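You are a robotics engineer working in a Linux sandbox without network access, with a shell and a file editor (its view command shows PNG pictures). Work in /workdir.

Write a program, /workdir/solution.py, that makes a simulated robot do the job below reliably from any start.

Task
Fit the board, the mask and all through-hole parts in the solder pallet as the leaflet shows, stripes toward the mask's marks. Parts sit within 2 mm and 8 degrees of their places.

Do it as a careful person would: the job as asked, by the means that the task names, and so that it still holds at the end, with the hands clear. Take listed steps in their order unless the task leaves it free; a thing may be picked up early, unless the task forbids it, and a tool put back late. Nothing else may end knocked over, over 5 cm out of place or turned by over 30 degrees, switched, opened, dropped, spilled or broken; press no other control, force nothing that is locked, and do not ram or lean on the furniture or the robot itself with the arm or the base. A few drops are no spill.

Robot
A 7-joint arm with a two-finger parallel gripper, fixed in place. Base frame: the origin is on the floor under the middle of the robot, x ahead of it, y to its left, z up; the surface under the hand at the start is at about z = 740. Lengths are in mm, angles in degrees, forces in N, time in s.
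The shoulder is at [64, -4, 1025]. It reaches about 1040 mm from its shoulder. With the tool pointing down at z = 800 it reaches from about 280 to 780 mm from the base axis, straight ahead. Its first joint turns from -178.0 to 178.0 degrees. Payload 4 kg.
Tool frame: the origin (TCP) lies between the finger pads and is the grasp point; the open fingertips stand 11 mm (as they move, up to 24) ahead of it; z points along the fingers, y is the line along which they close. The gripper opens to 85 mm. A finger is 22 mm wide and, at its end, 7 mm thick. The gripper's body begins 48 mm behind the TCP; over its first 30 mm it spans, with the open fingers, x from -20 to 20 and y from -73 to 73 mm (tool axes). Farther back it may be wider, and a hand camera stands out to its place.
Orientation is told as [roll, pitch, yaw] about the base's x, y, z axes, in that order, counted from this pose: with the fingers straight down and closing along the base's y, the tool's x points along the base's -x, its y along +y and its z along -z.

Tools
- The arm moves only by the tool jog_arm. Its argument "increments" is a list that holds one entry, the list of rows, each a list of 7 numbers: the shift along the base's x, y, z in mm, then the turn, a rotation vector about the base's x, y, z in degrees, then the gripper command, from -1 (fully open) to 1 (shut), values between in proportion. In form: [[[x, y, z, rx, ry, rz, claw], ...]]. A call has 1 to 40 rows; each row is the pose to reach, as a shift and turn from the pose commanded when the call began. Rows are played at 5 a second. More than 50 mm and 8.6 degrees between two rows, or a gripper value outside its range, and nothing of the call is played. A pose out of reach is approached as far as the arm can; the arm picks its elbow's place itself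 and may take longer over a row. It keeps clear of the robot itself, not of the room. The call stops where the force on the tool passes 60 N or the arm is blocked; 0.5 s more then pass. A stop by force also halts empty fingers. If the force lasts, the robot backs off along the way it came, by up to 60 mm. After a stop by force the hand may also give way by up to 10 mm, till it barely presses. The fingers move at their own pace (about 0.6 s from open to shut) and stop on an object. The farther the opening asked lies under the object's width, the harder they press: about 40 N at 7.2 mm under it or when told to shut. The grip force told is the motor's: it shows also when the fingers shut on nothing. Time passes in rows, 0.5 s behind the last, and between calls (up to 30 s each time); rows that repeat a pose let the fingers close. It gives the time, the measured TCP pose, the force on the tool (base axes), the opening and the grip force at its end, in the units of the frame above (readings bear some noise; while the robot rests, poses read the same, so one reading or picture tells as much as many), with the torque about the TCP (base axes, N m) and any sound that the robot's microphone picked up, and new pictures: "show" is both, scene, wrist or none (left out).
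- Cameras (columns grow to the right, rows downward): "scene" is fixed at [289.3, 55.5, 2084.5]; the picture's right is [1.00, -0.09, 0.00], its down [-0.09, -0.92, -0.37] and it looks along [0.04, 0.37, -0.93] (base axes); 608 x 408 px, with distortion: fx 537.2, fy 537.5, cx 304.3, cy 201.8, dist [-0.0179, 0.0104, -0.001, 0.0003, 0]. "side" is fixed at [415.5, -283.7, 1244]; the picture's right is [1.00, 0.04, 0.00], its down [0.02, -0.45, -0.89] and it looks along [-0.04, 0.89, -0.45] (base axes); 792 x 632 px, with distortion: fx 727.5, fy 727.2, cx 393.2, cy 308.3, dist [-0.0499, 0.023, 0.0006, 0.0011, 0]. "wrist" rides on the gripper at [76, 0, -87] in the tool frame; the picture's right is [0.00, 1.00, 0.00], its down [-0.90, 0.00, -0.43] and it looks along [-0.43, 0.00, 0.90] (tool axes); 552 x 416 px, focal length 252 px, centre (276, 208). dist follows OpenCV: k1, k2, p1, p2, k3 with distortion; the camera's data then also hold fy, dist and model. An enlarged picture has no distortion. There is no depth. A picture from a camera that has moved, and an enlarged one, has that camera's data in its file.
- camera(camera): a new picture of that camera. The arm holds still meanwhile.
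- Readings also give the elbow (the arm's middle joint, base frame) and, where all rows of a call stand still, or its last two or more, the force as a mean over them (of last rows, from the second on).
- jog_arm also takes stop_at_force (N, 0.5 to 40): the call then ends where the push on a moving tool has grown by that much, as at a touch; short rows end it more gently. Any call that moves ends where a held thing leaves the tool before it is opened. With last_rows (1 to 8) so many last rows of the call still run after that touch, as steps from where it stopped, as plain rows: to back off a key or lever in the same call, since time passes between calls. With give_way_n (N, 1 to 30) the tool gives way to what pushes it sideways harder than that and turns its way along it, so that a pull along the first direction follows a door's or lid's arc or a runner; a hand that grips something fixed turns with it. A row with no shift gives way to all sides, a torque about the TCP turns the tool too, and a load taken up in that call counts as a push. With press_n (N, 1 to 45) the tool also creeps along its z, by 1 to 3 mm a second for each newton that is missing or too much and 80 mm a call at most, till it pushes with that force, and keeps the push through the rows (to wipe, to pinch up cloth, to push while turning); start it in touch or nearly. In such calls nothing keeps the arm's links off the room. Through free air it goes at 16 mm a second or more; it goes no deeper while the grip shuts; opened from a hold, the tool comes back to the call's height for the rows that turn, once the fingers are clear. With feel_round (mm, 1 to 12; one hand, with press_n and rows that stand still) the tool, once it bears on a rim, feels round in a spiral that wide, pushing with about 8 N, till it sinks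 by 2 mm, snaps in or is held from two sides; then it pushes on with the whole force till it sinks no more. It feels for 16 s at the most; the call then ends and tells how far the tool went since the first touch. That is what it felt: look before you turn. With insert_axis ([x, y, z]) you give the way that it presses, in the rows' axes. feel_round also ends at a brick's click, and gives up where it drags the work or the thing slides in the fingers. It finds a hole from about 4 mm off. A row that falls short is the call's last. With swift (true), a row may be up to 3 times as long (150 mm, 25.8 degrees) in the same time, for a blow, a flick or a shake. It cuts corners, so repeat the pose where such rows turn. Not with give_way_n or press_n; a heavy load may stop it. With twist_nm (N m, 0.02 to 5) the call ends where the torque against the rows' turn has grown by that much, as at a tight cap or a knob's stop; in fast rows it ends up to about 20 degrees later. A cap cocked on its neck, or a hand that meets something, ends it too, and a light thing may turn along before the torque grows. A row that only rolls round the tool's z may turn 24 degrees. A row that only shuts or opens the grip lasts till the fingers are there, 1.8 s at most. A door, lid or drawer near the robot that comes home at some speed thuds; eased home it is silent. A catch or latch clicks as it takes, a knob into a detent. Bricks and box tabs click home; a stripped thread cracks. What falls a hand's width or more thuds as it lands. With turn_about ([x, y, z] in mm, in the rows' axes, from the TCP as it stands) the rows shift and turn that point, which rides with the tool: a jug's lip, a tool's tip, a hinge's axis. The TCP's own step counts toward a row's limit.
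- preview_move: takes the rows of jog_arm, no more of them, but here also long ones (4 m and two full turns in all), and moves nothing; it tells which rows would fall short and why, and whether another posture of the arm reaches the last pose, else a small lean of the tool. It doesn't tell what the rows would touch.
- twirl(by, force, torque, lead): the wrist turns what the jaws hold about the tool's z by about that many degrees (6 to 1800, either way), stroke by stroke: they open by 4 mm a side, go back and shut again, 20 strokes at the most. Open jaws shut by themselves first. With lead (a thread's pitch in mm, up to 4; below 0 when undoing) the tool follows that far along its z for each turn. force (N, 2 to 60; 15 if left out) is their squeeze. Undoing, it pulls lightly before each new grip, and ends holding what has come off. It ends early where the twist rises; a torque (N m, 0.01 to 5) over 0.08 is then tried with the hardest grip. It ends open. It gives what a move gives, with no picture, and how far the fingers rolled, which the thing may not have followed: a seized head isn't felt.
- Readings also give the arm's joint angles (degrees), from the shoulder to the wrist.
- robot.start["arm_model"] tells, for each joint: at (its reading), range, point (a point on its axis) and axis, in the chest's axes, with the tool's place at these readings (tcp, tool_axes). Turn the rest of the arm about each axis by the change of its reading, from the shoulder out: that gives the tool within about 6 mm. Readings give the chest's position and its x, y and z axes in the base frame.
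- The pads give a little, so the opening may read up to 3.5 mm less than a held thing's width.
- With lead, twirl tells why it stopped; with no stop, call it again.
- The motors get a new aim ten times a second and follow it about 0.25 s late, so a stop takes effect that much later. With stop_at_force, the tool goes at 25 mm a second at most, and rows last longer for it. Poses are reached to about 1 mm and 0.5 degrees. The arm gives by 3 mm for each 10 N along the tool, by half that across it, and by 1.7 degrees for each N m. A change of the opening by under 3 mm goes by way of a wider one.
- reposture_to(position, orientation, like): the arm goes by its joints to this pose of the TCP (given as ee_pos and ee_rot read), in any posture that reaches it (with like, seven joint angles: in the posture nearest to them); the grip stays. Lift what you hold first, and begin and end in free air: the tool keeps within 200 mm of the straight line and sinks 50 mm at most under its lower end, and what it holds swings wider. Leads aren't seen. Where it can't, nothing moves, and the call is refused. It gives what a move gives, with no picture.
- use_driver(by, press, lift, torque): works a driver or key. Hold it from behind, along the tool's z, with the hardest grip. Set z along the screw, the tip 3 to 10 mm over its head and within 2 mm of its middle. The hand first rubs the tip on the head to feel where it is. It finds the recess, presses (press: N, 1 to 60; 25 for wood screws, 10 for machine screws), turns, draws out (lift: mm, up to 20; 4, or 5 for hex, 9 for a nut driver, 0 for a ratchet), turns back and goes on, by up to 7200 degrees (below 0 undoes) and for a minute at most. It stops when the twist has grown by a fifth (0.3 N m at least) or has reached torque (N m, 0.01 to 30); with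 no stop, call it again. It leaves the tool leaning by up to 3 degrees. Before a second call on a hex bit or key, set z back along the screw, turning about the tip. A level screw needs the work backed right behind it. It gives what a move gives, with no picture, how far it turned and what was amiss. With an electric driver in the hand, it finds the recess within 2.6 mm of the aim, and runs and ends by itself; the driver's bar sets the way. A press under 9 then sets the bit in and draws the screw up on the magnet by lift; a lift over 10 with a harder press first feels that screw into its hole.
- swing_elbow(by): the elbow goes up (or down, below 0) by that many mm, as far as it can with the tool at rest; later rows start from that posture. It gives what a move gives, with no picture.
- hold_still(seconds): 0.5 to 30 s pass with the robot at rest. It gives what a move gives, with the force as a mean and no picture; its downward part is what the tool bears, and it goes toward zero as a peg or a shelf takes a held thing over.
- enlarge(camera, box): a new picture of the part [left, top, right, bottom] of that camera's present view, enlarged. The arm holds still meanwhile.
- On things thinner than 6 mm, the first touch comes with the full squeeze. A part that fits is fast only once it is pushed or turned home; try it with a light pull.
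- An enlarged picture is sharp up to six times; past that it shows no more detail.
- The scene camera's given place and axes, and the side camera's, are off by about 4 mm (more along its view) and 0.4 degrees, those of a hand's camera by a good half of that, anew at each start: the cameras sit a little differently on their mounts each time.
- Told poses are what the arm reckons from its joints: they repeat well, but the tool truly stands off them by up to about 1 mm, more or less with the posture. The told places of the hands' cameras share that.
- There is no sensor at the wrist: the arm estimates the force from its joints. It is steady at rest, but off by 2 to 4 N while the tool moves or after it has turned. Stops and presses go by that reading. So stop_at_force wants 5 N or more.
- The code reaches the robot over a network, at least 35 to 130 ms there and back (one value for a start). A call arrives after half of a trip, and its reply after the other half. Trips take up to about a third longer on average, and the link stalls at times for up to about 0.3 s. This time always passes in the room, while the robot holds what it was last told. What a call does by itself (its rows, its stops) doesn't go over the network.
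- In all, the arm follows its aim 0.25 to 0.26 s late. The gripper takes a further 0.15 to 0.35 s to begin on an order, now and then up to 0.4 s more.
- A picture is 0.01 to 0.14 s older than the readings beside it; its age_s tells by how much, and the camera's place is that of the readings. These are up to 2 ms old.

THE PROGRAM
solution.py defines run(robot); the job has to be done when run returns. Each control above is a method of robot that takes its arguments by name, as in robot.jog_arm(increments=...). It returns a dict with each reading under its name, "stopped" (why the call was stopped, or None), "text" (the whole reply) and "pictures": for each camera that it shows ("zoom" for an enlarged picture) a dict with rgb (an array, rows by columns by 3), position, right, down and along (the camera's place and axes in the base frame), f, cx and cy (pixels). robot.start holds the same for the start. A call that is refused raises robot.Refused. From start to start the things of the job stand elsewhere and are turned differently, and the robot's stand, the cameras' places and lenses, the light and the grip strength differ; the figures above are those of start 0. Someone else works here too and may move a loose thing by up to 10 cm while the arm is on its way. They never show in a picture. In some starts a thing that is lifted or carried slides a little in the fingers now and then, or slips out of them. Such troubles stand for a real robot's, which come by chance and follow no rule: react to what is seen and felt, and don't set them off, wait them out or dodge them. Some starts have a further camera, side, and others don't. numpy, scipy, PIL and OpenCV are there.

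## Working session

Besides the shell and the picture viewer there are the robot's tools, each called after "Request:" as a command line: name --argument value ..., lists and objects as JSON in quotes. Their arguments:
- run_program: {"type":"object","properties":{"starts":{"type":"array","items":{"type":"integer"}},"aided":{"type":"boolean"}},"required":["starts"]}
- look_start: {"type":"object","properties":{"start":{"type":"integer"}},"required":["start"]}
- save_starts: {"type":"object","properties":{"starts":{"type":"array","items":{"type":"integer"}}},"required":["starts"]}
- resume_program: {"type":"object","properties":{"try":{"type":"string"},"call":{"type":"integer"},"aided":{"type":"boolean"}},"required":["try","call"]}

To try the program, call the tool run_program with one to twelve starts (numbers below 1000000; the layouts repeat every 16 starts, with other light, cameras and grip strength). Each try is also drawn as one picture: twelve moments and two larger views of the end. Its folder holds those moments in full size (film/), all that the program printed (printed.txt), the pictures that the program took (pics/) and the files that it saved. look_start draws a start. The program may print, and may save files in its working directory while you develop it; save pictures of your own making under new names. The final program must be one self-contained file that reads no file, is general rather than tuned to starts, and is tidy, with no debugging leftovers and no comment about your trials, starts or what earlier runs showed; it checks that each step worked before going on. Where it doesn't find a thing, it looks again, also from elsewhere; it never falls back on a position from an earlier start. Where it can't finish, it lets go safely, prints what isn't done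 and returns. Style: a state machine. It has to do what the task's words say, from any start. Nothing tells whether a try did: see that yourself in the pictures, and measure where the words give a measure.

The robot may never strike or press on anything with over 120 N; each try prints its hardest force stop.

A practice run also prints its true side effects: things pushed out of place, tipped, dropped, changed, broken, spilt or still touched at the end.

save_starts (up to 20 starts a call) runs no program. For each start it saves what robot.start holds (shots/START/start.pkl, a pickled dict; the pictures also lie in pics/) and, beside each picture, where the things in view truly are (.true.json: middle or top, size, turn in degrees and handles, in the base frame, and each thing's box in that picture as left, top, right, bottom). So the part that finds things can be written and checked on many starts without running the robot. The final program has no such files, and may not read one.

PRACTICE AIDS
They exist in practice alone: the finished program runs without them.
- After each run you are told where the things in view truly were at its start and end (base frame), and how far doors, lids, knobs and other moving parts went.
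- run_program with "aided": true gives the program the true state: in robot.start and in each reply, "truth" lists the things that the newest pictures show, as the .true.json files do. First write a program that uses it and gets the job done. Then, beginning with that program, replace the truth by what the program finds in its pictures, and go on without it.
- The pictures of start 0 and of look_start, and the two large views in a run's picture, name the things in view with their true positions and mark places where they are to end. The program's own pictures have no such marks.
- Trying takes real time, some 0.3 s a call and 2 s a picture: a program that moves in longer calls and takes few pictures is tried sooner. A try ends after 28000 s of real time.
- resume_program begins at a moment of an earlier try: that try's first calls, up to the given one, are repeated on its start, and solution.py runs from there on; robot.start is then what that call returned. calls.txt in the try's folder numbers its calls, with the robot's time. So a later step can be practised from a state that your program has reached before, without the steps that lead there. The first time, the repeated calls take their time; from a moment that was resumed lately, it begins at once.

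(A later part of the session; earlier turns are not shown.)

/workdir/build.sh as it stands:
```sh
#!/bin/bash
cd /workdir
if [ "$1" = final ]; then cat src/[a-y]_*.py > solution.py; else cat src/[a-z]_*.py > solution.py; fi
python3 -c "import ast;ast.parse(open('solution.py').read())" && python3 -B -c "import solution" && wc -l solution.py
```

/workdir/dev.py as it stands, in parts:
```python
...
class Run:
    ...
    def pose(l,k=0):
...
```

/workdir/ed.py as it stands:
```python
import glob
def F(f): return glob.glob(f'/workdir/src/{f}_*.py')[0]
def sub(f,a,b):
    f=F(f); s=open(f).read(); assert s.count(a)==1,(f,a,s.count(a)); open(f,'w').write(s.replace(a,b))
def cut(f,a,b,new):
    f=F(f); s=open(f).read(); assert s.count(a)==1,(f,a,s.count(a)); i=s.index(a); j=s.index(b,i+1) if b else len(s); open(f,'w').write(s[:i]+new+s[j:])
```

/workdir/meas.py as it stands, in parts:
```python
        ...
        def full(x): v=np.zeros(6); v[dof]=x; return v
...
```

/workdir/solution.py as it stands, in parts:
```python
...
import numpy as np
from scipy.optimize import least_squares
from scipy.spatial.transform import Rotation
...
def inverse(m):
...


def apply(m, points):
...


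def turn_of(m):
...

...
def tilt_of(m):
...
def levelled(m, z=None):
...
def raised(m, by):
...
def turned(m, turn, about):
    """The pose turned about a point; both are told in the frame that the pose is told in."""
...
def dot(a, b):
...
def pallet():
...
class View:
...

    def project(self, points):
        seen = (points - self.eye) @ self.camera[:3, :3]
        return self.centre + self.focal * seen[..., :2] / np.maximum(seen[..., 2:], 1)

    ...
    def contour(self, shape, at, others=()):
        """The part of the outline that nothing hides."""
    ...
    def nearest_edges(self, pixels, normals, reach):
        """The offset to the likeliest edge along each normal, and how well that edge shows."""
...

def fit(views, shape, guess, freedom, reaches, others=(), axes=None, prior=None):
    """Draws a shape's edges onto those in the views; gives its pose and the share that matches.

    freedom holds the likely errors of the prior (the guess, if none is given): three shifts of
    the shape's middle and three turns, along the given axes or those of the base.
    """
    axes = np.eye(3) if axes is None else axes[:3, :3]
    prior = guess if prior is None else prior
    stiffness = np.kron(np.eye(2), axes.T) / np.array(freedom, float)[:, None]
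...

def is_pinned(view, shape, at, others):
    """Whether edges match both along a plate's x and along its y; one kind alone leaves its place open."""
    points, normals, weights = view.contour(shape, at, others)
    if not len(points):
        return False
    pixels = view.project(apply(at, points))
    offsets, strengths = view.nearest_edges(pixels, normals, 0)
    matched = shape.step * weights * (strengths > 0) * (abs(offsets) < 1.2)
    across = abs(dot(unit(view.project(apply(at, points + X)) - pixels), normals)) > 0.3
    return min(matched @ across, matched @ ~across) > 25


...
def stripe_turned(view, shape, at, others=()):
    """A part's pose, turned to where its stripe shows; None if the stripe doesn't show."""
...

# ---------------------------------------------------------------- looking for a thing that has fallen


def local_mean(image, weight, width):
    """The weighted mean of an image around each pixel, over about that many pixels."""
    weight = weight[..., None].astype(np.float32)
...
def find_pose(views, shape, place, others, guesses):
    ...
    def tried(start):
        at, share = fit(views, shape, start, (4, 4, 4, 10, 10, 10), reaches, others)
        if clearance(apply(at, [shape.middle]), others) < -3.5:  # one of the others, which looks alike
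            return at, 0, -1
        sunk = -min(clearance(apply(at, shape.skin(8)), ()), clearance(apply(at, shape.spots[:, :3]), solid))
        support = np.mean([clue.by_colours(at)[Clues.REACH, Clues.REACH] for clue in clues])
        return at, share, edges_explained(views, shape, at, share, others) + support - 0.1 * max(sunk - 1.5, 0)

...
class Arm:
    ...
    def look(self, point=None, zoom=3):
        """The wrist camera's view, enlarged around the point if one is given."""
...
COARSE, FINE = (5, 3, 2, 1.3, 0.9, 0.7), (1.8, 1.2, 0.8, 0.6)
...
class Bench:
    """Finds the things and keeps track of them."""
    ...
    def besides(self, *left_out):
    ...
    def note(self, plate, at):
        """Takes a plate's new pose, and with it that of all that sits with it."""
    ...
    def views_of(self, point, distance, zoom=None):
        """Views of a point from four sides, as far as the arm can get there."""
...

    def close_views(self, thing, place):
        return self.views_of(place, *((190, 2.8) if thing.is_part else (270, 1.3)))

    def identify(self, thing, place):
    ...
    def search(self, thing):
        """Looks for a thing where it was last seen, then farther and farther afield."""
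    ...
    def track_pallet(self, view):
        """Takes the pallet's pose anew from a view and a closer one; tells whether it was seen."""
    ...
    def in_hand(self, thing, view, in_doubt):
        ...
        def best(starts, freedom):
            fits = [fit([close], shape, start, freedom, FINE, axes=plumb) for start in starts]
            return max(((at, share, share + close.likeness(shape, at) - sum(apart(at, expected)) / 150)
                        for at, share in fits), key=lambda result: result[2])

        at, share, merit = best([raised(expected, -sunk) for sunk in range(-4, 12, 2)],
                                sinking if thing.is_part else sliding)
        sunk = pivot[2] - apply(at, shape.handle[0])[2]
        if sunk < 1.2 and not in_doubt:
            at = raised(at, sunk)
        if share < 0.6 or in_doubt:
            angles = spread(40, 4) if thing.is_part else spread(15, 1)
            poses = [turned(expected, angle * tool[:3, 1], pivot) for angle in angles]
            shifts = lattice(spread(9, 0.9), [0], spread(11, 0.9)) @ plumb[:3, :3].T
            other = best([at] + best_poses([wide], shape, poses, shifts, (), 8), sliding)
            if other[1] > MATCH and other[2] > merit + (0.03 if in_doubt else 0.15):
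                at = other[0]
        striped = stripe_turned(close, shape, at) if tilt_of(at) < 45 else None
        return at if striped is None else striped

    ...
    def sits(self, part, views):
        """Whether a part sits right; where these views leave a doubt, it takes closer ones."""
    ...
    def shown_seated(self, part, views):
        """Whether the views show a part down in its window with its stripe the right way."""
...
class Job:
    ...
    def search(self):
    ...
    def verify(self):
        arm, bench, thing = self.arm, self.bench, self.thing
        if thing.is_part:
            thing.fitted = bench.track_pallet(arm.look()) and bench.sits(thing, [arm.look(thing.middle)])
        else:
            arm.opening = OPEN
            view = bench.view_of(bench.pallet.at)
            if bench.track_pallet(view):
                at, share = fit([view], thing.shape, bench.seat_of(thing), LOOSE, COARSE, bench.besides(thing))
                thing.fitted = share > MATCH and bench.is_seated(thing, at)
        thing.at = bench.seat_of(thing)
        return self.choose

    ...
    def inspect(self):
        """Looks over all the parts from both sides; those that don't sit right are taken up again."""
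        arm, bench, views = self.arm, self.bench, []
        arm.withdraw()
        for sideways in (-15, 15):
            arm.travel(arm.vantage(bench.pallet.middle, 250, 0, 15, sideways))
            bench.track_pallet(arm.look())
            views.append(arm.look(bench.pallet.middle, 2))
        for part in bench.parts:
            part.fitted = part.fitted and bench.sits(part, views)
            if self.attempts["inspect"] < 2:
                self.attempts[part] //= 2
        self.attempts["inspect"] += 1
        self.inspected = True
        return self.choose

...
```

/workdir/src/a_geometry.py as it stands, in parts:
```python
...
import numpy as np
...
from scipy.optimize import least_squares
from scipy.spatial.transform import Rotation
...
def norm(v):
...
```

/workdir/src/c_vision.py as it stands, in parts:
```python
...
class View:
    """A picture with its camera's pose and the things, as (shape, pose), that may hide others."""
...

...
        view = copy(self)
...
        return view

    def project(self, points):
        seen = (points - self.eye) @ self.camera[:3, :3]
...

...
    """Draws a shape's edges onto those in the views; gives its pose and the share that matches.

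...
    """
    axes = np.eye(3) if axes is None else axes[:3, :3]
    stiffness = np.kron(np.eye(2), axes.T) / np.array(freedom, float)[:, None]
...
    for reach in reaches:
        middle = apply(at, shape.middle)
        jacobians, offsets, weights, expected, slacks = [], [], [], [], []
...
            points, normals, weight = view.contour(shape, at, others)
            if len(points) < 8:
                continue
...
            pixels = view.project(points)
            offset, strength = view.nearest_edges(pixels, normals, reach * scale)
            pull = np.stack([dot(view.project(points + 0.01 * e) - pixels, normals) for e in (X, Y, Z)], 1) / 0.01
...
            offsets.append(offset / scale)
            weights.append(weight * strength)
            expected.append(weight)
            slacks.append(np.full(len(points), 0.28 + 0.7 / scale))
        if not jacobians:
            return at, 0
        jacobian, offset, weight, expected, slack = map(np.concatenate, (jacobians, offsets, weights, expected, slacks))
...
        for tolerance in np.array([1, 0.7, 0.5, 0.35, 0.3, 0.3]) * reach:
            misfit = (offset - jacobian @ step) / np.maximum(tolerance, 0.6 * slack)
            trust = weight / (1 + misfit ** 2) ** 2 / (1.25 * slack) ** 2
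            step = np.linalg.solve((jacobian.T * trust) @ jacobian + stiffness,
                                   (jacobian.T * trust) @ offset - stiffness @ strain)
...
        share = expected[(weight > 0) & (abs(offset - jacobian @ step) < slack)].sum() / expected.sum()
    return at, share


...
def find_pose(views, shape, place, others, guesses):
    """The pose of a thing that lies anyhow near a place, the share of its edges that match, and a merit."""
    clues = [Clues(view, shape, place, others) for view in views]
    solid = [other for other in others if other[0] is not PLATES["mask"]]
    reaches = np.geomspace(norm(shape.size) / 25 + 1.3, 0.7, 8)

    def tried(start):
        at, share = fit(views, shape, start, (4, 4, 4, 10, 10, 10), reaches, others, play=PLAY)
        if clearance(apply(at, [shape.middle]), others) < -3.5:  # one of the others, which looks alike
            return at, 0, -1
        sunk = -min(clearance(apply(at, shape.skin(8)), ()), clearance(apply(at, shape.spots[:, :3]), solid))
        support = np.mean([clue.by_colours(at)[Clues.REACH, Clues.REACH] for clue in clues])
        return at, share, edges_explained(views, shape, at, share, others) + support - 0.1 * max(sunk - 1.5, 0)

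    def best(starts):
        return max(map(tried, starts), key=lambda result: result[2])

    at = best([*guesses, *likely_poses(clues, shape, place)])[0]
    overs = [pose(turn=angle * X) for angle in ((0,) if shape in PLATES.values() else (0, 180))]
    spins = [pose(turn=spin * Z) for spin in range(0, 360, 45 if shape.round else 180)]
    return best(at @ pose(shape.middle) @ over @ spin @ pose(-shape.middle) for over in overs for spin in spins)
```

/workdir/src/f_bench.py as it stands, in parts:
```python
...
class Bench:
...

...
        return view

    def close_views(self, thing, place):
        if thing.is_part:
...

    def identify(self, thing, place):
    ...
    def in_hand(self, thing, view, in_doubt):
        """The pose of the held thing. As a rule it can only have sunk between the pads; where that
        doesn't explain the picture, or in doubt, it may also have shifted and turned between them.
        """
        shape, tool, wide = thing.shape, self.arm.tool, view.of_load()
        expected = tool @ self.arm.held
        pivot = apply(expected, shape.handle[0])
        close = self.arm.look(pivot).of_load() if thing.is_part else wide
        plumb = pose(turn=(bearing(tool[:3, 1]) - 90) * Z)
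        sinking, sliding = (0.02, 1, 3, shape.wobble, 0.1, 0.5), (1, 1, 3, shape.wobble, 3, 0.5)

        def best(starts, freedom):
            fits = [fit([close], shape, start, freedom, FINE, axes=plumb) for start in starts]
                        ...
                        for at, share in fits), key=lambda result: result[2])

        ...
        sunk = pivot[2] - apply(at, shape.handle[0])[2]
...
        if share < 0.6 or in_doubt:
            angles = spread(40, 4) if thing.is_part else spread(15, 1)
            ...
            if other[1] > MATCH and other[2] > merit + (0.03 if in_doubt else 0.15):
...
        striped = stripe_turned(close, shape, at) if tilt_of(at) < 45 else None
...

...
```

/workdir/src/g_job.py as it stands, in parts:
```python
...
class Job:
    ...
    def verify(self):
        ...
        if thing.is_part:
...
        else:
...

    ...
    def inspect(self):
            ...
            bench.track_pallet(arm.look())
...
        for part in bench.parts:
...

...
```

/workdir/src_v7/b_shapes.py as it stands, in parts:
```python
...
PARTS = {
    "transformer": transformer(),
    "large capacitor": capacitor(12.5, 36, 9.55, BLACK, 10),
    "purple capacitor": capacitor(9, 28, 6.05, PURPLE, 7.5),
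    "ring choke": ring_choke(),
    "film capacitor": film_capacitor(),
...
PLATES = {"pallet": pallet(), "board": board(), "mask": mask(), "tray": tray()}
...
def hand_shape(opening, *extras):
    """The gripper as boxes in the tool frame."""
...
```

```bash
cd /workdir && cmp solution.py final_v7.py && diff -r src src_v7 && echo "unchanged v7" && cat > e34.py <<'E'
from ed import *
sub('a','from scipy.optimize','from scipy.linalg import block_diag\nfrom scipy.optimize')
cut('c','def fit(views','def is_pinned','''def fit(views, shape, guess, freedom, reaches, others=(), axes=None, play=0.001):
    """Draws a shape's edges onto those in the views; gives its pose and the share that matches.

    freedom holds the likely errors of the guess: three shifts of the shape's middle and three
    turns, along the given axes or those of the base. play is how far each camera's place may yield.
    """
    axes = np.eye(3) if axes is None else axes[:3, :3]
    stiffness = np.kron(np.eye(2), axes.T) / np.array(freedom, float)[:, None]
    stiffness = block_diag(stiffness.T @ stiffness, np.eye(3 * len(views)) / play ** 2)
    at, share, shifts = guess, 0, np.zeros((len(views), 3))
    for reach in reaches:
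        middle = apply(at, shape.middle)
        jacobians, offsets, weights, expected, slacks = [], [], [], [], []
        for view, shift, own in zip(views, shifts, np.eye(len(views))):
            points, normals, weight = view.contour(shape, at, others)
            if len(points) < 8:
                continue
            points, scale = apply(at, points) + shift, view.scale(middle)
            pixels = view.project(points)
            offset, strength = view.nearest_edges(pixels, normals, reach * scale)
            pull = np.stack([dot(view.project(points + 0.01 * e) - pixels, normals) for e in (X, Y, Z)], 1) / 0.01
            twist = np.radians(np.cross(points - shift - middle, pull))
            jacobians.append(np.hstack([pull, twist, np.kron(own, pull)]) / scale)
            offsets.append(offset / scale)
            weights.append(weight * strength)
            expected.append(weight)
            slacks.append(np.full(len(points), 0.28 + 0.7 / scale))
        if not jacobians:
            return at, 0
        jacobian, offset, weight, expected, slack = map(np.concatenate, (jacobians, offsets, weights, expected, slacks))
        strain = np.r_[middle - apply(guess, shape.middle), turn_of(at @ inverse(guess)), shifts.ravel()]
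        step = np.zeros(len(strain))
        for tolerance in np.array([1, 0.7, 0.5, 0.35, 0.3, 0.3]) * reach:
            misfit = (offset - jacobian @ step) / np.maximum(tolerance, 0.6 * slack)
            trust = weight / (1 + misfit ** 2) ** 2 / (1.25 * slack) ** 2
            step = np.linalg.solve((jacobian.T * trust) @ jacobian + stiffness,
                                   (jacobian.T * trust) @ offset - stiffness @ strain)
        at, shifts = pose(step[:3]) @ turned(at, step[3:6], middle), shifts + step[6:].reshape(-1, 3)
        share = expected[(weight > 0) & (abs(offset - jacobian @ step) < slack)].sum() / expected.sum()
    return at, share


''')
sub('c','''    def project(self, points):''','''    def shifted(self, shift):
        """The same picture, as if taken from a little to one side."""
        view = copy(self)
        view.camera, view.eye = pose(shift) @ self.camera, self.eye + shift
        view.screens = [(shape, pose(shift) @ at) for shape, at in self.screens]
        return view

    def project(self, points):''')
sub('c','(4, 4, 4, 10, 10, 10), reaches, others)','(4, 4, 4, 10, 10, 10), reaches, others, play=PLAY)')
sub('c','''looking for a thing that has fallen

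''','''looking for a thing that has fallen

PLAY = 0.3

''')
sub('f','''    def close_views(self, thing, place):
        return self.views_of(place, *((190, 2.8) if thing.is_part else (270, 1.3)))
''','''    def anchored(self, view):
        """The view, set right by the fitted mask if that shows: the arm's readings err from posture to posture."""
        mask, others = self.mask, self.besides(self.mask)
        at, share = fit([view], mask.shape, mask.at, (3, 3, 3, 0.01, 0.01, 0.01), COARSE, others)
        if share > 0.7 and is_pinned(view, mask.shape, at, others):
            return view.shifted((mask.at - at)[:3, 3])
        return view

    def close_views(self, thing, place):
        if thing.is_part:
            return [self.anchored(view) for view in self.views_of(place, 190, 2.8)]
        return self.views_of(place, 270, 1.3)
''')
sub('f','''        if sunk < 1.2 and not in_doubt:
            at = raised(at, sunk)
''','''        noise = sunk if sunk < 1.2 and not in_doubt else 0
''')
sub('f','''                at = other[0]
        striped = stripe_turned(close, shape, at) if tilt_of(at) < 45 else None
        return at if striped is None else striped''','''                at, noise = other[0], 0
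        striped = stripe_turned(close, shape, at) if tilt_of(at) < 45 else None
        return raised(at if striped is None else striped, noise)''')
sub('g','''            thing.fitted = bench.track_pallet(arm.look()) and bench.sits(thing, [arm.look(thing.middle)])''','''            if bench.track_pallet(arm.look()):
                thing.fitted = bench.sits(thing, [bench.anchored(arm.look(thing.middle))])''')
sub('g','views.append(arm.look(bench.pallet.middle, 2))','views.append(bench.anchored(arm.look(bench.pallet.middle, 2)))')
E
python3 e34.py && cat > t41.py <<'E'
# every logged 'sits' judgement, replayed with and without anchoring
import os; os.environ['OMP_NUM_THREADS']=os.environ['OPENBLAS_NUM_THREADS']='1'
from dev import *
from multiprocessing import Pool
cv2.setNumThreads(0)
def one(name):
    r=Run(name); out=[]; st=None
    for l in r.log:
        m=re.search(r'(\d+) == (\w+) (\S+)',l)
        if m:
            if st=='INSPECT': break
            st,n0=m[2],int(m[1]); step=int(m[3]) if m[3]!='None' else 16; k=0
        if 'fit mask' in l: M=r.pose(l)
        if ' sits ' in l:
            n=int(l.split()[0]); b=Bench(None)
            for t in b.things[:3]+b.parts[:step-1]: t.fitted=True
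            b.note(b.mask,levelled(M)); p=b.parts[k if st=='INSPECT' else step-2]; k+=1
            if k==1: first=[n0+3] if st=='VERIFY' else [c for c in r.files if c>n0][2:6:3]; prev=first[-1]
            sets=[('v' if st=='VERIFY' else 'i',first)]+([('c',[c for c in r.files if prev<c<=n])] if n>prev else []); prev=n
            for kind,ns in sets:
                vs=[r.view(c) for c in ns]; va=[b.anchored(v) for v in vs]
                z=[(fit(x,p.shape,p.at,(.1,.1,3,.5,.5,3),FINE,b.besides(p))[0]-p.at)[2,3] for x in (vs,va)]
                out.append((name,n,kind,p.name,bool(b.shown_seated(p,vs)),bool(b.shown_seated(p,va)),sum(a is not v for a,v in zip(va,vs))/len(vs),*z))
    return out
names=['%d.%s'%(int(d[5:8]),d.split('start')[1]) for d in sorted(glob.glob('runs/03[013]_*'))]
res=sum(Pool(2).map(one,names,1),[])
for kind in 'vic':
    x=[o for o in res if o[2]==kind]; a=np.array([o[4:] for o in x],float); print(kind,len(x),'ok old/new',a[:,0].sum(),a[:,1].sum(),'anchored',a[:,2].mean().round(2),'z mean',a[:,3:].mean(0),'sd',a[:,3:].std(0),'max',abs(a[:,3:]).max(0))
for o in res:
    if not o[5] or not o[4]: print(*o[:6],np.round(o[6:],1))
E
time python3 t41.py
```

```text
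unchanged v7
v 390 ok old/new 390.0 386.0 anchored 1.0 z mean [0.44 0.5 ] sd [0.46 0.57] max [1.66 3.98]
i 390 ok old/new 377.0 383.0 anchored 1.0 z mean [0.55 0.66] sd [0.61 0.54] max [2.28 1.96]
c 17 ok old/new 12.0 17.0 anchored 1.0 z mean [0.46 0.94] sd [0.8  0.16] max [2.08 1.25]
30.40001 80 v transformer True False [ 1.   0.2 -4. ]
30.40411 367 i transformer False False [ 1.   0.3 -0.2]
30.40508 361 i transformer False False [1.  0.8 0.9]
30.40613 372 c ring choke False True [ 1.  -0.1  0.8]
31.50116 384 i ring choke True False [1.  1.7 2. ]
31.50215 370 i transformer False False [ 1.  -0.3 -0.3]
31.50313 78 v transformer True False [ 1.   0.4 -3.5]
31.50413 171 v purple capacitor True False [1.  1.7 1.8]
31.50413 361 i transformer False False [1.  0.3 0.5]
31.50413 369 i relay False True [1.  0.1 0.4]
31.50711 374 i transformer False False [1.  0.4 0.3]
31.51005 83 v transformer True False [ 1.   0.5 -3.7]
31.51005 368 i transformer False False [1.  0.5 0.7]
33.60808 369 i large capacitor False True [1.  2.1 1. ]
33.60808 377 i purple capacitor False True [1.  2.3 1.1]
33.60808 385 i purple capacitor False True [1.  2.1 1. ]
33.60808 385 c purple capacitor False True [ 1.  -1.5  1.2]
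33.60808 395 i film capacitor False True [1.  2.1 0.7]
33.60808 395 c film capacitor False True [1.  2.1 1.1]
33.60808 403 i relay False True [ 1.  -0.6  0.4]
33.60808 403 c relay False True [1.  0.9 0.9]
33.60808 415 i relay False True [1.  2.1 0.9]
33.60808 415 c relay False True [ 1.  -0.4  0.8]
real	1m58.913s
user	3m47.544s
sys	0m1.043s
```

```bash
cd /workdir && python3 - <<'E'
from ed import *
sub('g','''            if bench.track_pallet(arm.look()):
                thing.fitted = bench.sits(thing, [bench.anchored(arm.look(thing.middle))])''','''            thing.fitted = bench.track_pallet(arm.look()) and bench.sits(thing, [arm.look(thing.middle)])''')
E
cat > t42.py <<'E'
import os; os.environ['OMP_NUM_THREADS']=os.environ['OPENBLAS_NUM_THREADS']='1'
import dev
from dev import *
from multiprocessing import Pool
cv2.setNumThreads(0)
SET=pickle.load(open('set.pkl','rb')); SH={**PARTS,**PLATES}
def load(s): return [View(dict(p,rgb=np.array(Image.open(p['file']).convert('RGB'))),c,[(hand_shape(86),T)]) for p,c,T in s['views']],SH[s['name']],[(SH[n],a) for n,a in s['others']]
OFF=np.array([(1.3,0,2),(-.8,0,-.7),(-1.8,.4,-1.9),(1.2,-.1,.6)])
lp=dev.likely_poses
def one(i):
    s=SET[i]; views,shape,others=load(s); res=[]
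    for k in (0,1):
        vs=[v.shifted(-k*o) for v,o in zip(views,OFF)]; cache=[]
        dev.likely_poses=lambda *a: (cache or cache.append(lp(*a)) or cache)[0]
        for play in (.001,.15,.4):
            dev.PLAY=play; res.append(find_pose(vs,shape,s['place'],others,[]))
    ref=res[0][0]
    print(i,s['name'][:6],'T' if s['tr'] else 'F',' | '.join(f"{sh:.2f} {sh+me:5.2f} {norm(apply(at,shape.middle)-apply(ref,shape.middle)):3.0f} {np.degrees(np.arccos(np.clip(at[:3,2]@ref[:3,2],-1,1))):3.0f}" for at,sh,me in res),flush=True)
    return i,res
if __name__=='__main__':
    ids=[i for i,s in enumerate(SET) if not s['tr'] or i%2==0]; print(len(ids),flush=True)
    pickle.dump(Pool(2).map(one,ids,1),open('/tmp/t42.pkl','wb'))
E
python3 t42.py > t42.out 2>&1; tail -3 t42.out
```

```text
Still running in the background as job /tmp/bash_jobs.1000/6e751ef8ef54 (pid 11385).
```

```bash
cd /workdir && cat t42.out
```

```text
210
1 large  F 0.37 -0.32   0   0 | 0.60  0.10   3 102 | 0.50  0.07   2  87 | 0.63  0.09   3 107 | 0.48  0.03   3 101 | 0.69  0.29   3 106
0 transf T 0.83  1.94   0   0 | 0.98  2.35   0   0 | 0.98  2.35   0   0 | 0.60  1.32   2   0 | 0.67  1.52   3   1 | 0.90  2.12   1   0
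2 large  F 0.45 -0.10   0   0 | 0.55 -0.01   2 163 | 0.70  0.26   1   8 | 0.54  0.11   2  11 | 0.42  0.02   3 166 | 0.33 -0.13   2 165
4 large  T 0.88  1.62   0   0 | 0.89  1.63   0   0 | 0.88  1.64   0   0 | 0.62  0.76   3   0 | 0.66  0.82   3   0 | 0.77  1.11   2   0
6 large  T 0.82  1.49   0   0 | 0.86  1.58   0   0 | 0.85  1.57   0   0 | 0.57  0.86   2   2 | 0.58  0.64   3   5 | 0.77  1.21   2   1
8 large  F 0.52  0.11   0   0 | 0.48  0.31   1  13 | 0.50  0.30   1 169 | 0.48  0.28   3   6 | 0.49  0.30   3 174 | 0.49  0.29   3 174
10 large  T 0.87  1.72   0   0 | 0.88  1.72   0   0 | 0.88  1.73   0   0 | 0.60  0.88   2   3 | 0.59  0.95   2   2 | 0.81  1.42   2   1
12 large  T 0.88  1.61   0   0 | 0.90  1.65   0   0 | 0.90  1.65   0   0 | 0.64  0.76   3   4 | 0.64  0.79   3   3 | 0.76  1.20   1   3
14 purple F 0.66  0.43   0   0 | 0.66  0.44   4  16 | 0.74  0.54   3   7 | 0.58  0.34   5 172 | 0.56  0.31   5 171 | 0.63  0.38   3  14
16 purple F 0.88  1.67   0   0 | 0.90  1.72   0   0 | 0.92  1.76   0   1 | 0.45  0.77   2 172 | 0.47  0.88   2 180 | 0.85  1.50   1   1
18 purple T 0.86  1.48   0   0 | 0.90  1.57   0   0 | 0.90  1.58   0   0 | 0.57  0.66   3   1 | 0.63  0.76   3   3 | 0.74  0.96   3   1
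```

```bash
cd /workdir && kill -- -$(cat /tmp/bash_jobs.1000/6e751ef8ef54/pid); tail -n +13 t42.out; python3 - <<'E'
import pickle,collections
S=pickle.load(open('set.pkl','rb')); print(len(S),collections.Counter((s['name'],bool(s['tr'])) for s in S))
E
```

```text
19 ring c F 0.37  0.13   0   0 | 0.30  0.08   2   4 | 0.51  0.44   9  10 | 0.38  0.18   3  11 | 0.38  0.19   3  12 | 0.40  0.22   6  18
20 ring c T 0.73  1.58   0   0 | 0.81  1.75   0   1 | 0.79  1.70   0   0 | 0.49  1.02   1   7 | 0.57  1.01   3   1 | 0.74  1.50   2   1
21 ring c F 0.36  0.20   0   0 | 0.38  0.15   3  25 | 0.46  0.18   4  45 | 0.60  0.02  45 153 | 0.78  0.02  54 146 | 0.64  0.05  45 154
22 ring c T 0.76  1.65   0   0 | 0.77  1.68   0   0 | 0.80  1.71   0   1 | 0.50  1.00   1   7 | 0.52  1.04   1   7 | 0.74  1.50   2   0
23 film c F 0.35  0.04   0   0 | 0.69  0.54   2 154 | 0.71  0.56   2 154 | 0.55  0.30   1 142 | 0.59  0.39   2 153 | 0.71  0.59   1 153
24 film c T 0.85  1.55   0   0 | 0.90  1.65   0   0 | 0.94  1.73   0   0 | 0.52  0.86   3   0 | 0.55  0.91   3   0 | 0.70  1.23   2   1
25 film c F 0.85  1.47   0   0 | 0.64  1.10   0   2 | 0.93  1.61   0   0 | 0.56  0.89   3 152 | 0.56  0.89   3 153 | 0.71  1.18   3   0
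26 film c T 0.84  1.84   0   0 | 0.90  1.98   0   0 | 0.91  2.01   0   0 | 0.52  0.93   2  10 | 0.46  0.73   3   7 | 0.79  1.71   2   1
27 relay F 0.96  1.93   0   0 | 0.97  1.94   0   1 | 0.98  1.88   0   1 | 0.56  0.99   2   2 | 0.60  1.08   1   1 | 0.99  1.82   2   1
28 relay F 0.40  0.23   0   0 | 0.40  0.25   0   1 | 0.41  0.26   2   1 | 0.37  0.16  45  15 | 0.35  0.07  46  21 | 0.37  0.12  46  13
30 relay T 0.92  1.83   0   0 | 0.98  1.89   0   0 | 0.98  1.86   0   0 | 0.72  1.23   2   1 | 0.71  1.19   2   0 | 0.93  1.67   2   0
31 screw  F 0.93  1.98   0   0 | 0.93  2.02   0   0 | 0.92  2.00   0   1 | 0.66  1.10   3   1 | 0.66  1.09   3   1 | 0.92  1.83   2   1
32 screw  T 0.91  1.95   0   0 | 0.92  1.99   0   0 | 0.93  2.05   0   0 | 0.64  1.16   2   2 | 0.67  1.11   3   1 | 0.90  1.84   2   0
268 Counter({('screw terminal', False): 79, ('large capacitor', True): 29, ('relay', False): 21, ('purple capacitor', True): 18, ('relay', True): 17, ('ring choke', False): 15, ('film capacitor', True): 15, ('large capacitor', False): 14, ('ring choke', True): 12, ('screw terminal', True): 11, ('purple capacitor', False): 9, ('film capacitor', False): 9, ('transformer', True): 7, ('transformer', False): 7, ('mask', True): 3, ('board', True): 2})
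```

```bash
cd /workdir && cat > t43.py <<'E'
from t42 import *
f0=dev.fit
def one(i):
    s=SET[i]; views,shape,others=load(s); res=[]
    for k,opts in ((0,((.001,1),(1,1.4))),(1,((1,1),(1,1.4)))):
        vs=[v.shifted(-k*o) for v,o in zip(views,OFF)]; cf=f'/tmp/lp_{i}_{k}.pkl'
        def cached(*a):
            if not os.path.exists(cf): pickle.dump(lp(*a),open(cf,'wb'))
            return pickle.load(open(cf,'rb'))
        dev.likely_poses=cached
        for play,rs in opts:
            dev.fit=lambda v,sh,st,fr,re,o,**kw: f0(v,sh,st,fr,np.geomspace(re[0]*rs,.7,8),o,play=play)
            res.append(find_pose(vs,shape,s['place'],others,[]))
    ref=res[0][0]
    print(i,s['name'][:6],'T' if s['tr'] else 'F',' | '.join(f"{sh:.2f} {sh+me:5.2f} {norm(apply(at,shape.middle)-apply(ref,shape.middle)):2.0f} {np.degrees(np.arccos(np.clip(at[:3,2]@ref[:3,2],-1,1))):3.0f}" for at,sh,me in res),flush=True)
    return i,res
if __name__=='__main__':
    ids=[i for i,s in enumerate(SET) if i%5==3 or s['name'] in PLATES]; print(len(ids),flush=True)
    pickle.dump(Pool(2).map(one,ids,1),open('/tmp/t43.pkl','wb'))
E
python3 t43.py > t43.out 2>&1; tail -3 t43.out
```

```text
Still running in the background as job /tmp/bash_jobs.1000/bde90c170d50 (pid 11754).
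```

```bash
cd /workdir; sort -n t43.out
```

```text
3 large  T 0.85  2.01  0   0 | 0.87  2.04  0   1 | 0.80  1.85  1   2 | 0.79  1.82  2   1
8 large  F 0.52  0.11  0   0 | 0.38  0.11 16   5 | 0.49  0.25  4 170 | 0.47  0.13  9 152
13 purple T 0.86  1.45  0   0 | 0.84  1.44  1   1 | 0.77  0.96  3   2 | 0.81  1.24  1   1
18 purple T 0.86  1.48  0   0 | 0.89  1.56  1   0 | 0.89  1.47  1   0 | 0.88  1.44  1   0
23 film c F 0.35  0.04  0   0 | 0.75  0.61  2 152 | 0.80  0.66  2 153 | 0.79  0.63  2 153
28 relay F 0.40  0.23  0   0 | 0.44  0.33  2   2 | 0.39  0.23 46  15 | 0.42  0.25 45  12
33 screw  T 0.83  1.79  0   0 | 0.93  2.02  1   1 | 0.92  1.88  1   0 | 0.92  1.88  1   0
38 screw  F 0.88  1.98  0   0 | 0.92  2.08  1   1 | 0.83  1.49  4   1 | 0.94  2.03  2   1
43 ring c F 0.38  0.40  0   0 | 0.42  0.53  7  11 | 0.43  0.54  8  15 | 0.42  0.51  5  18
46 board T 0.89  2.20  0   0 | 0.88  2.16  1   0 | 0.87  2.13  0   0 | 0.87  2.14  1   0
48 large  F 0.27 -0.14  0   0 | 0.40  0.02  1 174 | 0.00 -0.31 39 163 | 0.00 -0.31 39 163
53 large  F 0.29  0.21  0   0 | 0.37  0.26  2 170 | 0.38  0.36  7   8 | 0.43  0.32  2   8
57
58 purple T 0.82  1.80  0   0 | 0.84  1.86  0   2 | 0.72  1.26  4   0 | 0.82  1.61  2   0
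63 ring c T 0.72  1.73  0   0 | 0.72  1.76  0   1 | 0.72  1.73  1   1 | 0.72  1.72  1   1
68 ring c F 0.53 -0.10  0   0 | 0.00 -1.11  7  29 | 0.25  0.08 51 154 | 0.50  0.40 51 156
73 relay F 0.35  0.13  0   0 | 0.64  0.61  7 156 | 0.61  0.56  7 155 | 0.67  0.64  7 157
78 relay T 0.89  1.96  0   0 | 0.93  1.99  1   0 | 0.92  1.93  1   0 | 0.92  1.94  1   0
83 relay F 0.40  1.04  0   0 | 0.44  1.05  2   4 | 0.42  0.97  0   2 | 0.41  0.95  0   2
88 relay F 0.42  1.10  0   0 | 0.49  1.26  1   1 | 0.46  1.08  1 179 | 0.48  1.14  0 179
93 screw  F 0.36  0.27  0   0 | 0.40  0.39  3   8 | 0.47  0.64  6  79 | 0.40  0.43 10  75
98 screw  F 0.86  2.00  0   0 | 0.91  2.07  1   0 | 0.91  1.99  1   0 | 0.91  1.99  1   0
103 screw  F 0.87  1.91  0   0 | 0.89  1.96  0   0 | 0.90  1.93  1   0 | 0.89  1.91  1   0
108 screw  F 0.38  0.66  0   0 | 0.40  0.76  4  89 | 0.35  0.57  4  14 | 0.39  0.71  4  91
113 screw  F 0.24  0.10  0   0 | 0.03 -0.07  7  21 | 0.47  0.53  8  70 | 0.26  0.16  3   6
118 screw  F 0.89  2.05  0   0 | 0.92  2.03  1   0 | 0.92  1.95  2   0 | 0.92  1.95  2   1
123 large  T 0.82  1.93  0   0 | 0.86  1.98  0   1 | 0.85  1.95  0   1 | 0.85  1.96  0   1
128 purple F 0.20  0.08  0   0 | 0.20  0.06  4 179 | 0.04 -0.55  5  43 | 0.07 -0.45  5 134
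133 ring c F 0.28 -0.10  0   0 | 0.29 -0.16  8  32 | 0.40 -0.03 23 158 | 0.45  0.05 24 155
138 film c T 0.89  1.68  0   0 | 0.90  1.70  0   0 | 0.90  1.63  1   0 | 0.91  1.63  1   0
143 relay T 0.86  2.39  0   0 | 0.87  2.40  0   0 | 0.86  2.40  1   1 | 0.86  2.39  1   1
148 screw  F 0.48  0.56  0   0 | 0.45  0.48  4  17 | 0.45  0.51  3  17 | 0.46  0.53  3  17
153 screw  F 0.46  0.49  0   0 | 0.42  0.37  3  26 | 0.68  0.79  3 140 | 0.54  0.62  4  26
158 screw  F 0.89  1.97  0   0 | 0.92  2.06  0   0 | 0.81  1.59  2   1 | 0.93  1.93  1   0
163 screw  F 0.86  2.06  0   0 | 0.88  2.12  0   0 | 0.88  2.12  1   1 | 0.88  2.12  1   1
168 transf T 0.94  2.38  0   0 | 0.96  2.43  0   0 | 0.96  2.39  0   0 | 0.96  2.39  0   0
173 large  T 0.87  1.97  0   0 | 0.89  1.99  1   1 | 0.85  1.91  1   1 | 0.86  1.92  0   1
178 large  T 0.83  1.52  0   0 | 0.86  1.59  0   0 | 0.83  1.38  1   3 | 0.84  1.39  1   3
183 ring c T 0.78  1.20  0   0 | 0.78  1.20  0   1 | 0.79  1.19  2   0 | 0.80  1.22  2   0
188 film c T 0.84  1.78  0   0 | 0.93  1.97  0   1 | 0.92  1.94  1   1 | 0.91  1.93  1   1
193 mask T 0.85  2.63  0   0 | 0.86  2.65  0   0 | 0.85  2.63  0   0 | 0.85  2.63  0   0
198 transf F 0.88  1.77  0   0 | 0.89  1.80  0   0 | 0.90  1.84  1   0 | 0.90  1.83  1   0
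203 large  F 0.24  0.18  0   0 | 0.27 -0.03  3  13 | 0.30 -0.07  8   1 | 0.27 -0.09  8   2
208 purple F 0.59  0.34  0   0 | 0.62  0.39  1 176 | 0.63  0.39  5 169 | 0.58  0.32  3 166
213 purple T 0.89  2.15  0   0 | 0.88  2.12  0   0 | 0.84  2.03  1   0 | 0.85  2.05  1   0
218 film c T 0.73  2.10  0   0 | 0.88  2.28  1   0 | 0.90  2.26  2   0 | 0.90  2.26  2   0
223 relay T 0.94  2.10  0   0 | 0.93  2.08  1   1 | 0.93  2.05  2   1 | 0.93  2.05  2   1
228 relay T 0.82  1.79  0   0 | 0.93  2.06  1   2 | 0.92  2.03  2   2 | 0.92  2.02  2   2
233 screw  T 0.87  2.34  0   0 | 0.92  2.47  1   1 | 0.93  2.38  2   1 | 0.94  2.39  2   1
238 screw  F 0.93  2.34  0   0 | 0.96  2.43  1   1 | 0.96  2.29  1   1 | 0.96  2.29  1   1
243 screw  F 0.33  0.32  0   0 | 0.32  0.42  6  37 | 0.51  0.42 15 160 | 0.32  0.17 13 172
248 screw  F 0.38  0.32  0   0 | 0.27  0.16  2 170 | 0.43  0.40  1 176 | 0.43  0.39  1 176
253 screw  F 0.56  0.45  0   0 | 0.44  0.23  4   8 | 0.37  0.23  5 157 | 0.41  0.27  4  11
258 screw  F 0.77  2.24  0   0 | 0.84  2.42  1   0 | 0.85  2.44  1   0 | 0.85  2.44  1   0
263 ring c F 0.42  0.52  0   0 | 0.45  0.56  8   1 | 0.40  0.38 10 146 | 0.41  0.38 13 162
265 mask T 0.57  1.95  0   0 | 0.57  1.94  0   0 | 0.55  1.90  0   0 | 0.55  1.89  0   0
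```

```bash
cd /workdir && kill -- -$(cat /tmp/bash_jobs.1000/bde90c170d50/pid) 2>/dev/null; python3 - <<'E'
from ed import *
sub('c','''looking for a thing that has fallen

PLAY = 0.3

''','''looking for a thing that has fallen

''')
sub('c','play=PLAY)','play=1)')
sub('c','norm(shape.size) / 25 + 1.3','norm(shape.size) / 18 + 1.8')
E
diff -r src_v7 src; ./build.sh dev
```

```text
diff -r src_v7/a_geometry.py src/a_geometry.py
16a17
> from scipy.linalg import block_diag
diff -r src_v7/c_vision.py src/c_vision.py
49a50,56
>     def shifted(self, shift):
>         """The same picture, as if taken from a little to one side."""
>         view = copy(self)
>         view.camera, view.eye = pose(shift) @ self.camera, self.eye + shift
>         view.screens = [(shape, pose(shift) @ at) for shape, at in self.screens]
>         return view
> 
156c163
< def fit(views, shape, guess, freedom, reaches, others=(), axes=None, prior=None):
---
> def fit(views, shape, guess, freedom, reaches, others=(), axes=None, play=0.001):
159,160c166,167
<     freedom holds the likely errors of the prior (the guess, if none is given): three shifts of
<     the shape's middle and three turns, along the given axes or those of the base.
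---
>     freedom holds the likely errors of the guess: three shifts of the shape's middle and three
>     turns, along the given axes or those of the base. play is how far each camera's place may yield.
163d169
<     prior = guess if prior is None else prior
165,166c171,172
<     stiffness = stiffness.T @ stiffness
<     at, share = guess, 0
---
>     stiffness = block_diag(stiffness.T @ stiffness, np.eye(3 * len(views)) / play ** 2)
>     at, share, shifts = guess, 0, np.zeros((len(views), 3))
170c176
<         for view in views:
---
>         for view, shift, own in zip(views, shifts, np.eye(len(views))):
174c180
<             points, scale = apply(at, points), view.scale(middle)
---
>             points, scale = apply(at, points) + shift, view.scale(middle)
178c184,185
<             jacobians.append(np.hstack([pull, np.radians(np.cross(points - middle, pull))]) / scale)
---
>             twist = np.radians(np.cross(points - shift - middle, pull))
>             jacobians.append(np.hstack([pull, twist, np.kron(own, pull)]) / scale)
186,187c193,194
<         strain = np.r_[middle - apply(prior, shape.middle), turn_of(at @ inverse(prior))]
<         step = np.zeros(6)
---
>         strain = np.r_[middle - apply(guess, shape.middle), turn_of(at @ inverse(guess)), shifts.ravel()]
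>         step = np.zeros(len(strain))
193c200
<         at = pose(step[:3]) @ turned(at, step[3:], middle)
---
>         at, shifts = pose(step[:3]) @ turned(at, step[3:6], middle), shifts + step[6:].reshape(-1, 3)
443c450
<     reaches = np.geomspace(norm(shape.size) / 25 + 1.3, 0.7, 8)
---
>     reaches = np.geomspace(norm(shape.size) / 18 + 1.8, 0.7, 8)
446c453
<         at, share = fit(views, shape, start, (4, 4, 4, 10, 10, 10), reaches, others)
---
>         at, share = fit(views, shape, start, (4, 4, 4, 10, 10, 10), reaches, others, play=1)
diff -r src_v7/f_bench.py src/f_bench.py
206a207,214
>     def anchored(self, view):
>         """The view, set right by the fitted mask if that shows: the arm's readings err from posture to posture."""
>         mask, others = self.mask, self.besides(self.mask)
>         at, share = fit([view], mask.shape, mask.at, (3, 3, 3, 0.01, 0.01, 0.01), COARSE, others)
>         if share > 0.7 and is_pinned(view, mask.shape, at, others):
>             return view.shifted((mask.at - at)[:3, 3])
>         return view
> 
208c216,218
<         return self.views_of(place, *((190, 2.8) if thing.is_part else (270, 1.3)))
---
>         if thing.is_part:
>             return [self.anchored(view) for view in self.views_of(place, 190, 2.8)]
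>         return self.views_of(place, 270, 1.3)
341,342c351
<         if sunk < 1.2 and not in_doubt:
<             at = raised(at, sunk)
---
>         noise = sunk if sunk < 1.2 and not in_doubt else 0
349c358
<                 at = other[0]
---
>                 at, noise = other[0], 0
351c360
<         return at if striped is None else striped
---
>         return raised(at if striped is None else striped, noise)
diff -r src_v7/g_job.py src/g_job.py
240c240
<             views.append(arm.look(bench.pallet.middle, 2))
---
>             views.append(bench.anchored(arm.look(bench.pallet.middle, 2)))
2148 solution.py
```

Request:
run_program --starts '[60808,41135,60404,60303]' --aided true

```text
start 60808: the program ran to its end; ended at 716 s after 407 calls; force stops 0; side effects: none; picture: runs/034_start60808/film.png
truly, at the start (base frame, mm): black solder pallet middle [330.0, 612.0, 751.0], turned -39.0 degrees; green power board middle [38.0, 727.0, 754.0], turned -45.0 degrees; beige placing mask middle [154.0, 868.0, 754.0], turned -42.0 degrees; blue transformer middle [567.0, 517.0, 762.0], turned -49.0 degrees; large black capacitor middle [526.0, 482.0, 765.0], turned -49.0 degrees; large black capacitor middle [561.0, 441.0, 765.0], turned -49.0 degrees; large black capacitor middle [596.0, 400.0, 765.0], turned -49.0 degrees; purple capacitor middle [645.0, 426.0, 761.0], turned -49.0 degrees; purple capacitor middle [672.0, 394.0, 761.0], turned -49.0 degrees; upright ring choke middle [611.0, 465.0, 764.0], turned -49.0 degrees; yellow film capacitor middle [630.0, 360.0, 758.0], turned -49.0 degrees; yellow film capacitor middle [598.0, 333.0, 758.0], turned -49.0 degrees; black power relay middle [494.0, 454.0, 758.0],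 turned -49.0 degrees; black power relay middle [529.0, 413.0, 758.0], turned -49.0 degrees; black power relay middle [564.0, 372.0, 758.0], turned -49.0 degrees; grey screw terminal middle [464.0, 428.0, 757.0], turned -49.0 degrees
truly, at the end (base frame, mm): black solder pallet middle [329.0, 612.0, 751.0], turned -39.0 degrees; green power board middle [329.0, 612.0, 764.0], turned -39.0 degrees; beige placing mask middle [329.0, 612.0, 766.0], turned -39.0 degrees; blue transformer middle [299.0, 699.0, 765.0], turned -39.0 degrees; large black capacitor middle [342.0, 663.0, 768.0], turned -40.0 degrees; large black capacitor middle [378.0, 634.0, 768.0], turned -39.0 degrees; large black capacitor middle [413.0, 605.0, 768.0], turned -39.0 degrees; purple capacitor middle [376.0, 583.0, 764.0], turned -39.0 degrees; purple capacitor middle [402.0, 562.0, 764.0], turned -39.0 degrees; upright ring choke middle [272.0, 669.0, 767.0], turned -39.0 degrees; yellow film capacitor middle [248.0, 646.0, 761.0], turned -39.0 degrees; yellow film capacitor middle [280.0, 619.0, 761.0], turned -39.0 degrees; black power relay middle [313.0, 592.0, 761.0], turned -40.0 degrees; black power relay middle [378.0, 539.0, 761.0], turned -40.0 degrees; black power relay middle [346.0, 566.0, 761.0], turned -40.0 degrees; grey screw terminal middle [259.0, 593.0, 760.0], turned -39.0 degrees
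All is fitted.
0 loc MOVE ok
1 loc MOVE coax carry align inser coax carry align inser coax relea revie loc
calls 407 t 715.9 real 916 cpu 78

start 41135: the program ran to its end; ended at 588 s after 380 calls; force stops 0; side effects: none; picture: runs/034_start41135/film.png
truly, at the start (base frame, mm): black solder pallet middle [340.0, 634.0, 751.0], turned -36.0 degrees; green power board middle [20.0, 752.0, 754.0], turned -40.0 degrees; beige placing mask middle [173.0, 862.0, 754.0], turned -43.0 degrees; blue transformer middle [469.0, 435.0, 762.0], turned -29.0 degrees; large black capacitor middle [443.0, 387.0, 765.0], turned -29.0 degrees; large black capacitor middle [490.0, 361.0, 765.0], turned -29.0 degrees; large black capacitor middle [537.0, 335.0, 765.0], turned -29.0 degrees; purple capacitor middle [574.0, 376.0, 761.0], turned -29.0 degrees; purple capacitor middle [610.0, 355.0, 761.0], turned -29.0 degrees; upright ring choke middle [528.0, 401.0, 764.0], turned -29.0 degrees; yellow film capacitor middle [582.0, 309.0, 758.0], turned -29.0 degrees; yellow film capacitor middle [562.0, 273.0, 758.0], turned -29.0 degrees; black power relay middle [422.0, 351.0, 758.0], turned -29.0 degrees; black power relay middle [469.0, 324.0, 758.0], turned -29.0 degrees; black power relay middle [516.0, 298.0, 758.0], turned -29.0 degrees; grey screw terminal middle [402.0, 316.0, 757.0], turned -29.0 degrees
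truly, at the end (base frame, mm): black solder pallet middle [340.0, 635.0, 751.0], turned -36.0 degrees; green power board middle [340.0, 635.0, 764.0], turned -36.0 degrees; beige placing mask middle [339.0, 635.0, 766.0], turned -36.0 degrees; blue transformer middle [305.0, 720.0, 765.0], turned -36.0 degrees; large black capacitor middle [351.0, 687.0, 768.0], turned -36.0 degrees; large black capacitor middle [387.0, 659.0, 768.0], turned -36.0 degrees; large black capacitor middle [424.0, 632.0, 768.0], turned -36.0 degrees; purple capacitor middle [388.0, 609.0, 764.0], turned -35.0 degrees; purple capacitor middle [415.0, 590.0, 764.0], turned -36.0 degrees; upright ring choke middle [280.0, 689.0, 767.0], turned -36.0 degrees; yellow film capacitor middle [257.0, 664.0, 761.0], turned -36.0 degrees; yellow film capacitor middle [291.0, 640.0, 761.0], turned -37.0 degrees; black power relay middle [324.0, 615.0, 761.0], turned -36.0 degrees; black power relay middle [392.0, 565.0, 761.0], turned -36.0 degrees; black power relay middle [359.0, 590.0, 761.0], turned -36.0 degrees; grey screw terminal middle [271.0, 612.0, 760.0], turned -36.0 degrees
All is fitted.
0 loc MOVE ok
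1 loc MOVE ok
calls 380 t 588.0 real 658 cpu 41

start 60404: the program ran to its end; ended at 573 s after 360 calls; force stops 0; side effects: none; picture: runs/034_start60404/film.png
truly, at the start (base frame, mm): black solder pallet middle [296.0, 578.0, 751.0], turned -41.0 degrees; green power board middle [44.0, 738.0, 754.0], turned -31.0 degrees; beige placing mask middle [194.0, 859.0, 754.0], turned -45.0 degrees; blue transformer middle [498.0, 467.0, 762.0], turned -32.0 degrees; large black capacitor middle [470.0, 421.0, 765.0], turned -32.0 degrees; large black capacitor middle [516.0, 393.0, 765.0], turned -32.0 degrees; large black capacitor middle [562.0, 365.0, 765.0], turned -32.0 degrees; purple capacitor middle [600.0, 404.0, 761.0], turned -32.0 degrees; purple capacitor middle [636.0, 382.0, 761.0], turned -32.0 degrees; upright ring choke middle [556.0, 432.0, 764.0], turned -32.0 degrees; yellow film capacitor middle [606.0, 338.0, 758.0], turned -32.0 degrees; yellow film capacitor middle [584.0, 302.0, 758.0], turned -32.0 degrees; black power relay middle [448.0, 386.0, 758.0], turned -32.0 degrees; black power relay middle [494.0, 357.0, 758.0], turned -32.0 degrees; black power relay middle [540.0, 329.0, 758.0], turned -32.0 degrees; grey screw terminal middle [427.0, 352.0, 757.0], turned -32.0 degrees
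truly, at the end (base frame, mm): black solder pallet middle [296.0, 578.0, 751.0], turned -41.0 degrees; green power board middle [296.0, 578.0, 764.0], turned -41.0 degrees; beige placing mask middle [296.0, 578.0, 766.0], turned -41.0 degrees; blue transformer middle [269.0, 666.0, 765.0], turned -41.0 degrees; large black capacitor middle [312.0, 629.0, 768.0], turned -41.0 degrees; large black capacitor middle [346.0, 599.0, 768.0], turned -41.0 degrees; large black capacitor middle [381.0, 569.0, 768.0], turned -41.0 degrees; purple capacitor middle [342.0, 549.0, 764.0], turned -41.0 degrees; purple capacitor middle [368.0, 527.0, 764.0], turned -41.0 degrees; upright ring choke middle [241.0, 638.0, 767.0], turned -41.0 degrees; yellow film capacitor middle [217.0, 615.0, 761.0], turned -41.0 degrees; yellow film capacitor middle [249.0, 587.0, 761.0], turned -41.0 degrees; black power relay middle [280.0, 560.0, 761.0], turned -42.0 degrees; black power relay middle [343.0, 504.0, 761.0], turned -41.0 degrees; black power relay middle [311.0, 532.0, 761.0], turned -41.0 degrees; grey screw terminal middle [226.0, 561.0, 760.0], turned -41.0 degrees
All is fitted.
0 loc MOVE ok
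1 loc MOVE ok
calls 360 t 573.1 real 628 cpu 39

start 60303: the program ran to its end; ended at 715 s after 402 calls; force stops 0; side effects: none; picture: runs/034_start60303/film.png
truly, at the start (base frame, mm): black solder pallet middle [340.0, 634.0, 751.0], turned -36.0 degrees; green power board middle [20.0, 752.0, 754.0], turned -40.0 degrees; beige placing mask middle [173.0, 862.0, 754.0], turned -43.0 degrees; blue transformer middle [469.0, 435.0, 762.0], turned -29.0 degrees; large black capacitor middle [443.0, 387.0, 765.0], turned -29.0 degrees; large black capacitor middle [490.0, 361.0, 765.0], turned -29.0 degrees; large black capacitor middle [537.0, 335.0, 765.0], turned -29.0 degrees; purple capacitor middle [574.0, 376.0, 761.0], turned -29.0 degrees; purple capacitor middle [610.0, 355.0, 761.0], turned -29.0 degrees; upright ring choke middle [528.0, 401.0, 764.0], turned -29.0 degrees; yellow film capacitor middle [582.0, 309.0, 758.0], turned -29.0 degrees; yellow film capacitor middle [562.0, 273.0, 758.0], turned -29.0 degrees; black power relay middle [422.0, 351.0, 758.0], turned -29.0 degrees; black power relay middle [469.0, 324.0, 758.0], turned -29.0 degrees; black power relay middle [516.0, 298.0, 758.0], turned -29.0 degrees; grey screw terminal middle [402.0, 316.0, 757.0], turned -29.0 degrees
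truly, at the end (base frame, mm): black solder pallet middle [340.0, 634.0, 751.0], turned -36.0 degrees; green power board middle [340.0, 634.0, 764.0], turned -37.0 degrees; beige placing mask middle [340.0, 634.0, 766.0], turned -37.0 degrees; blue transformer middle [307.0, 719.0, 765.0], turned -37.0 degrees; large black capacitor middle [352.0, 686.0, 768.0], turned -36.0 degrees; large black capacitor middle [388.0, 659.0, 768.0], turned -36.0 degrees; large black capacitor middle [425.0, 631.0, 768.0], turned -36.0 degrees; purple capacitor middle [389.0, 609.0, 764.0], turned -36.0 degrees; purple capacitor middle [416.0, 588.0, 764.0], turned -36.0 degrees; upright ring choke middle [281.0, 688.0, 767.0], turned -36.0 degrees; yellow film capacitor middle [258.0, 664.0, 761.0], turned -37.0 degrees; yellow film capacitor middle [292.0, 639.0, 761.0], turned -36.0 degrees; black power relay middle [325.0, 614.0, 761.0], turned -37.0 degrees; black power relay middle [393.0, 564.0, 761.0], turned -36.0 degrees; black power relay middle [359.0, 589.0, 761.0], turned -37.0 degrees; grey screw terminal middle [272.0, 612.0, 760.0], turned -37.0 degrees
All is fitted.
0 loc MOVE ok
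1 loc MOVE ok
14 DROP locat searc asses MOVE ok
calls 402 t 715.2 real 850 cpu 103
```

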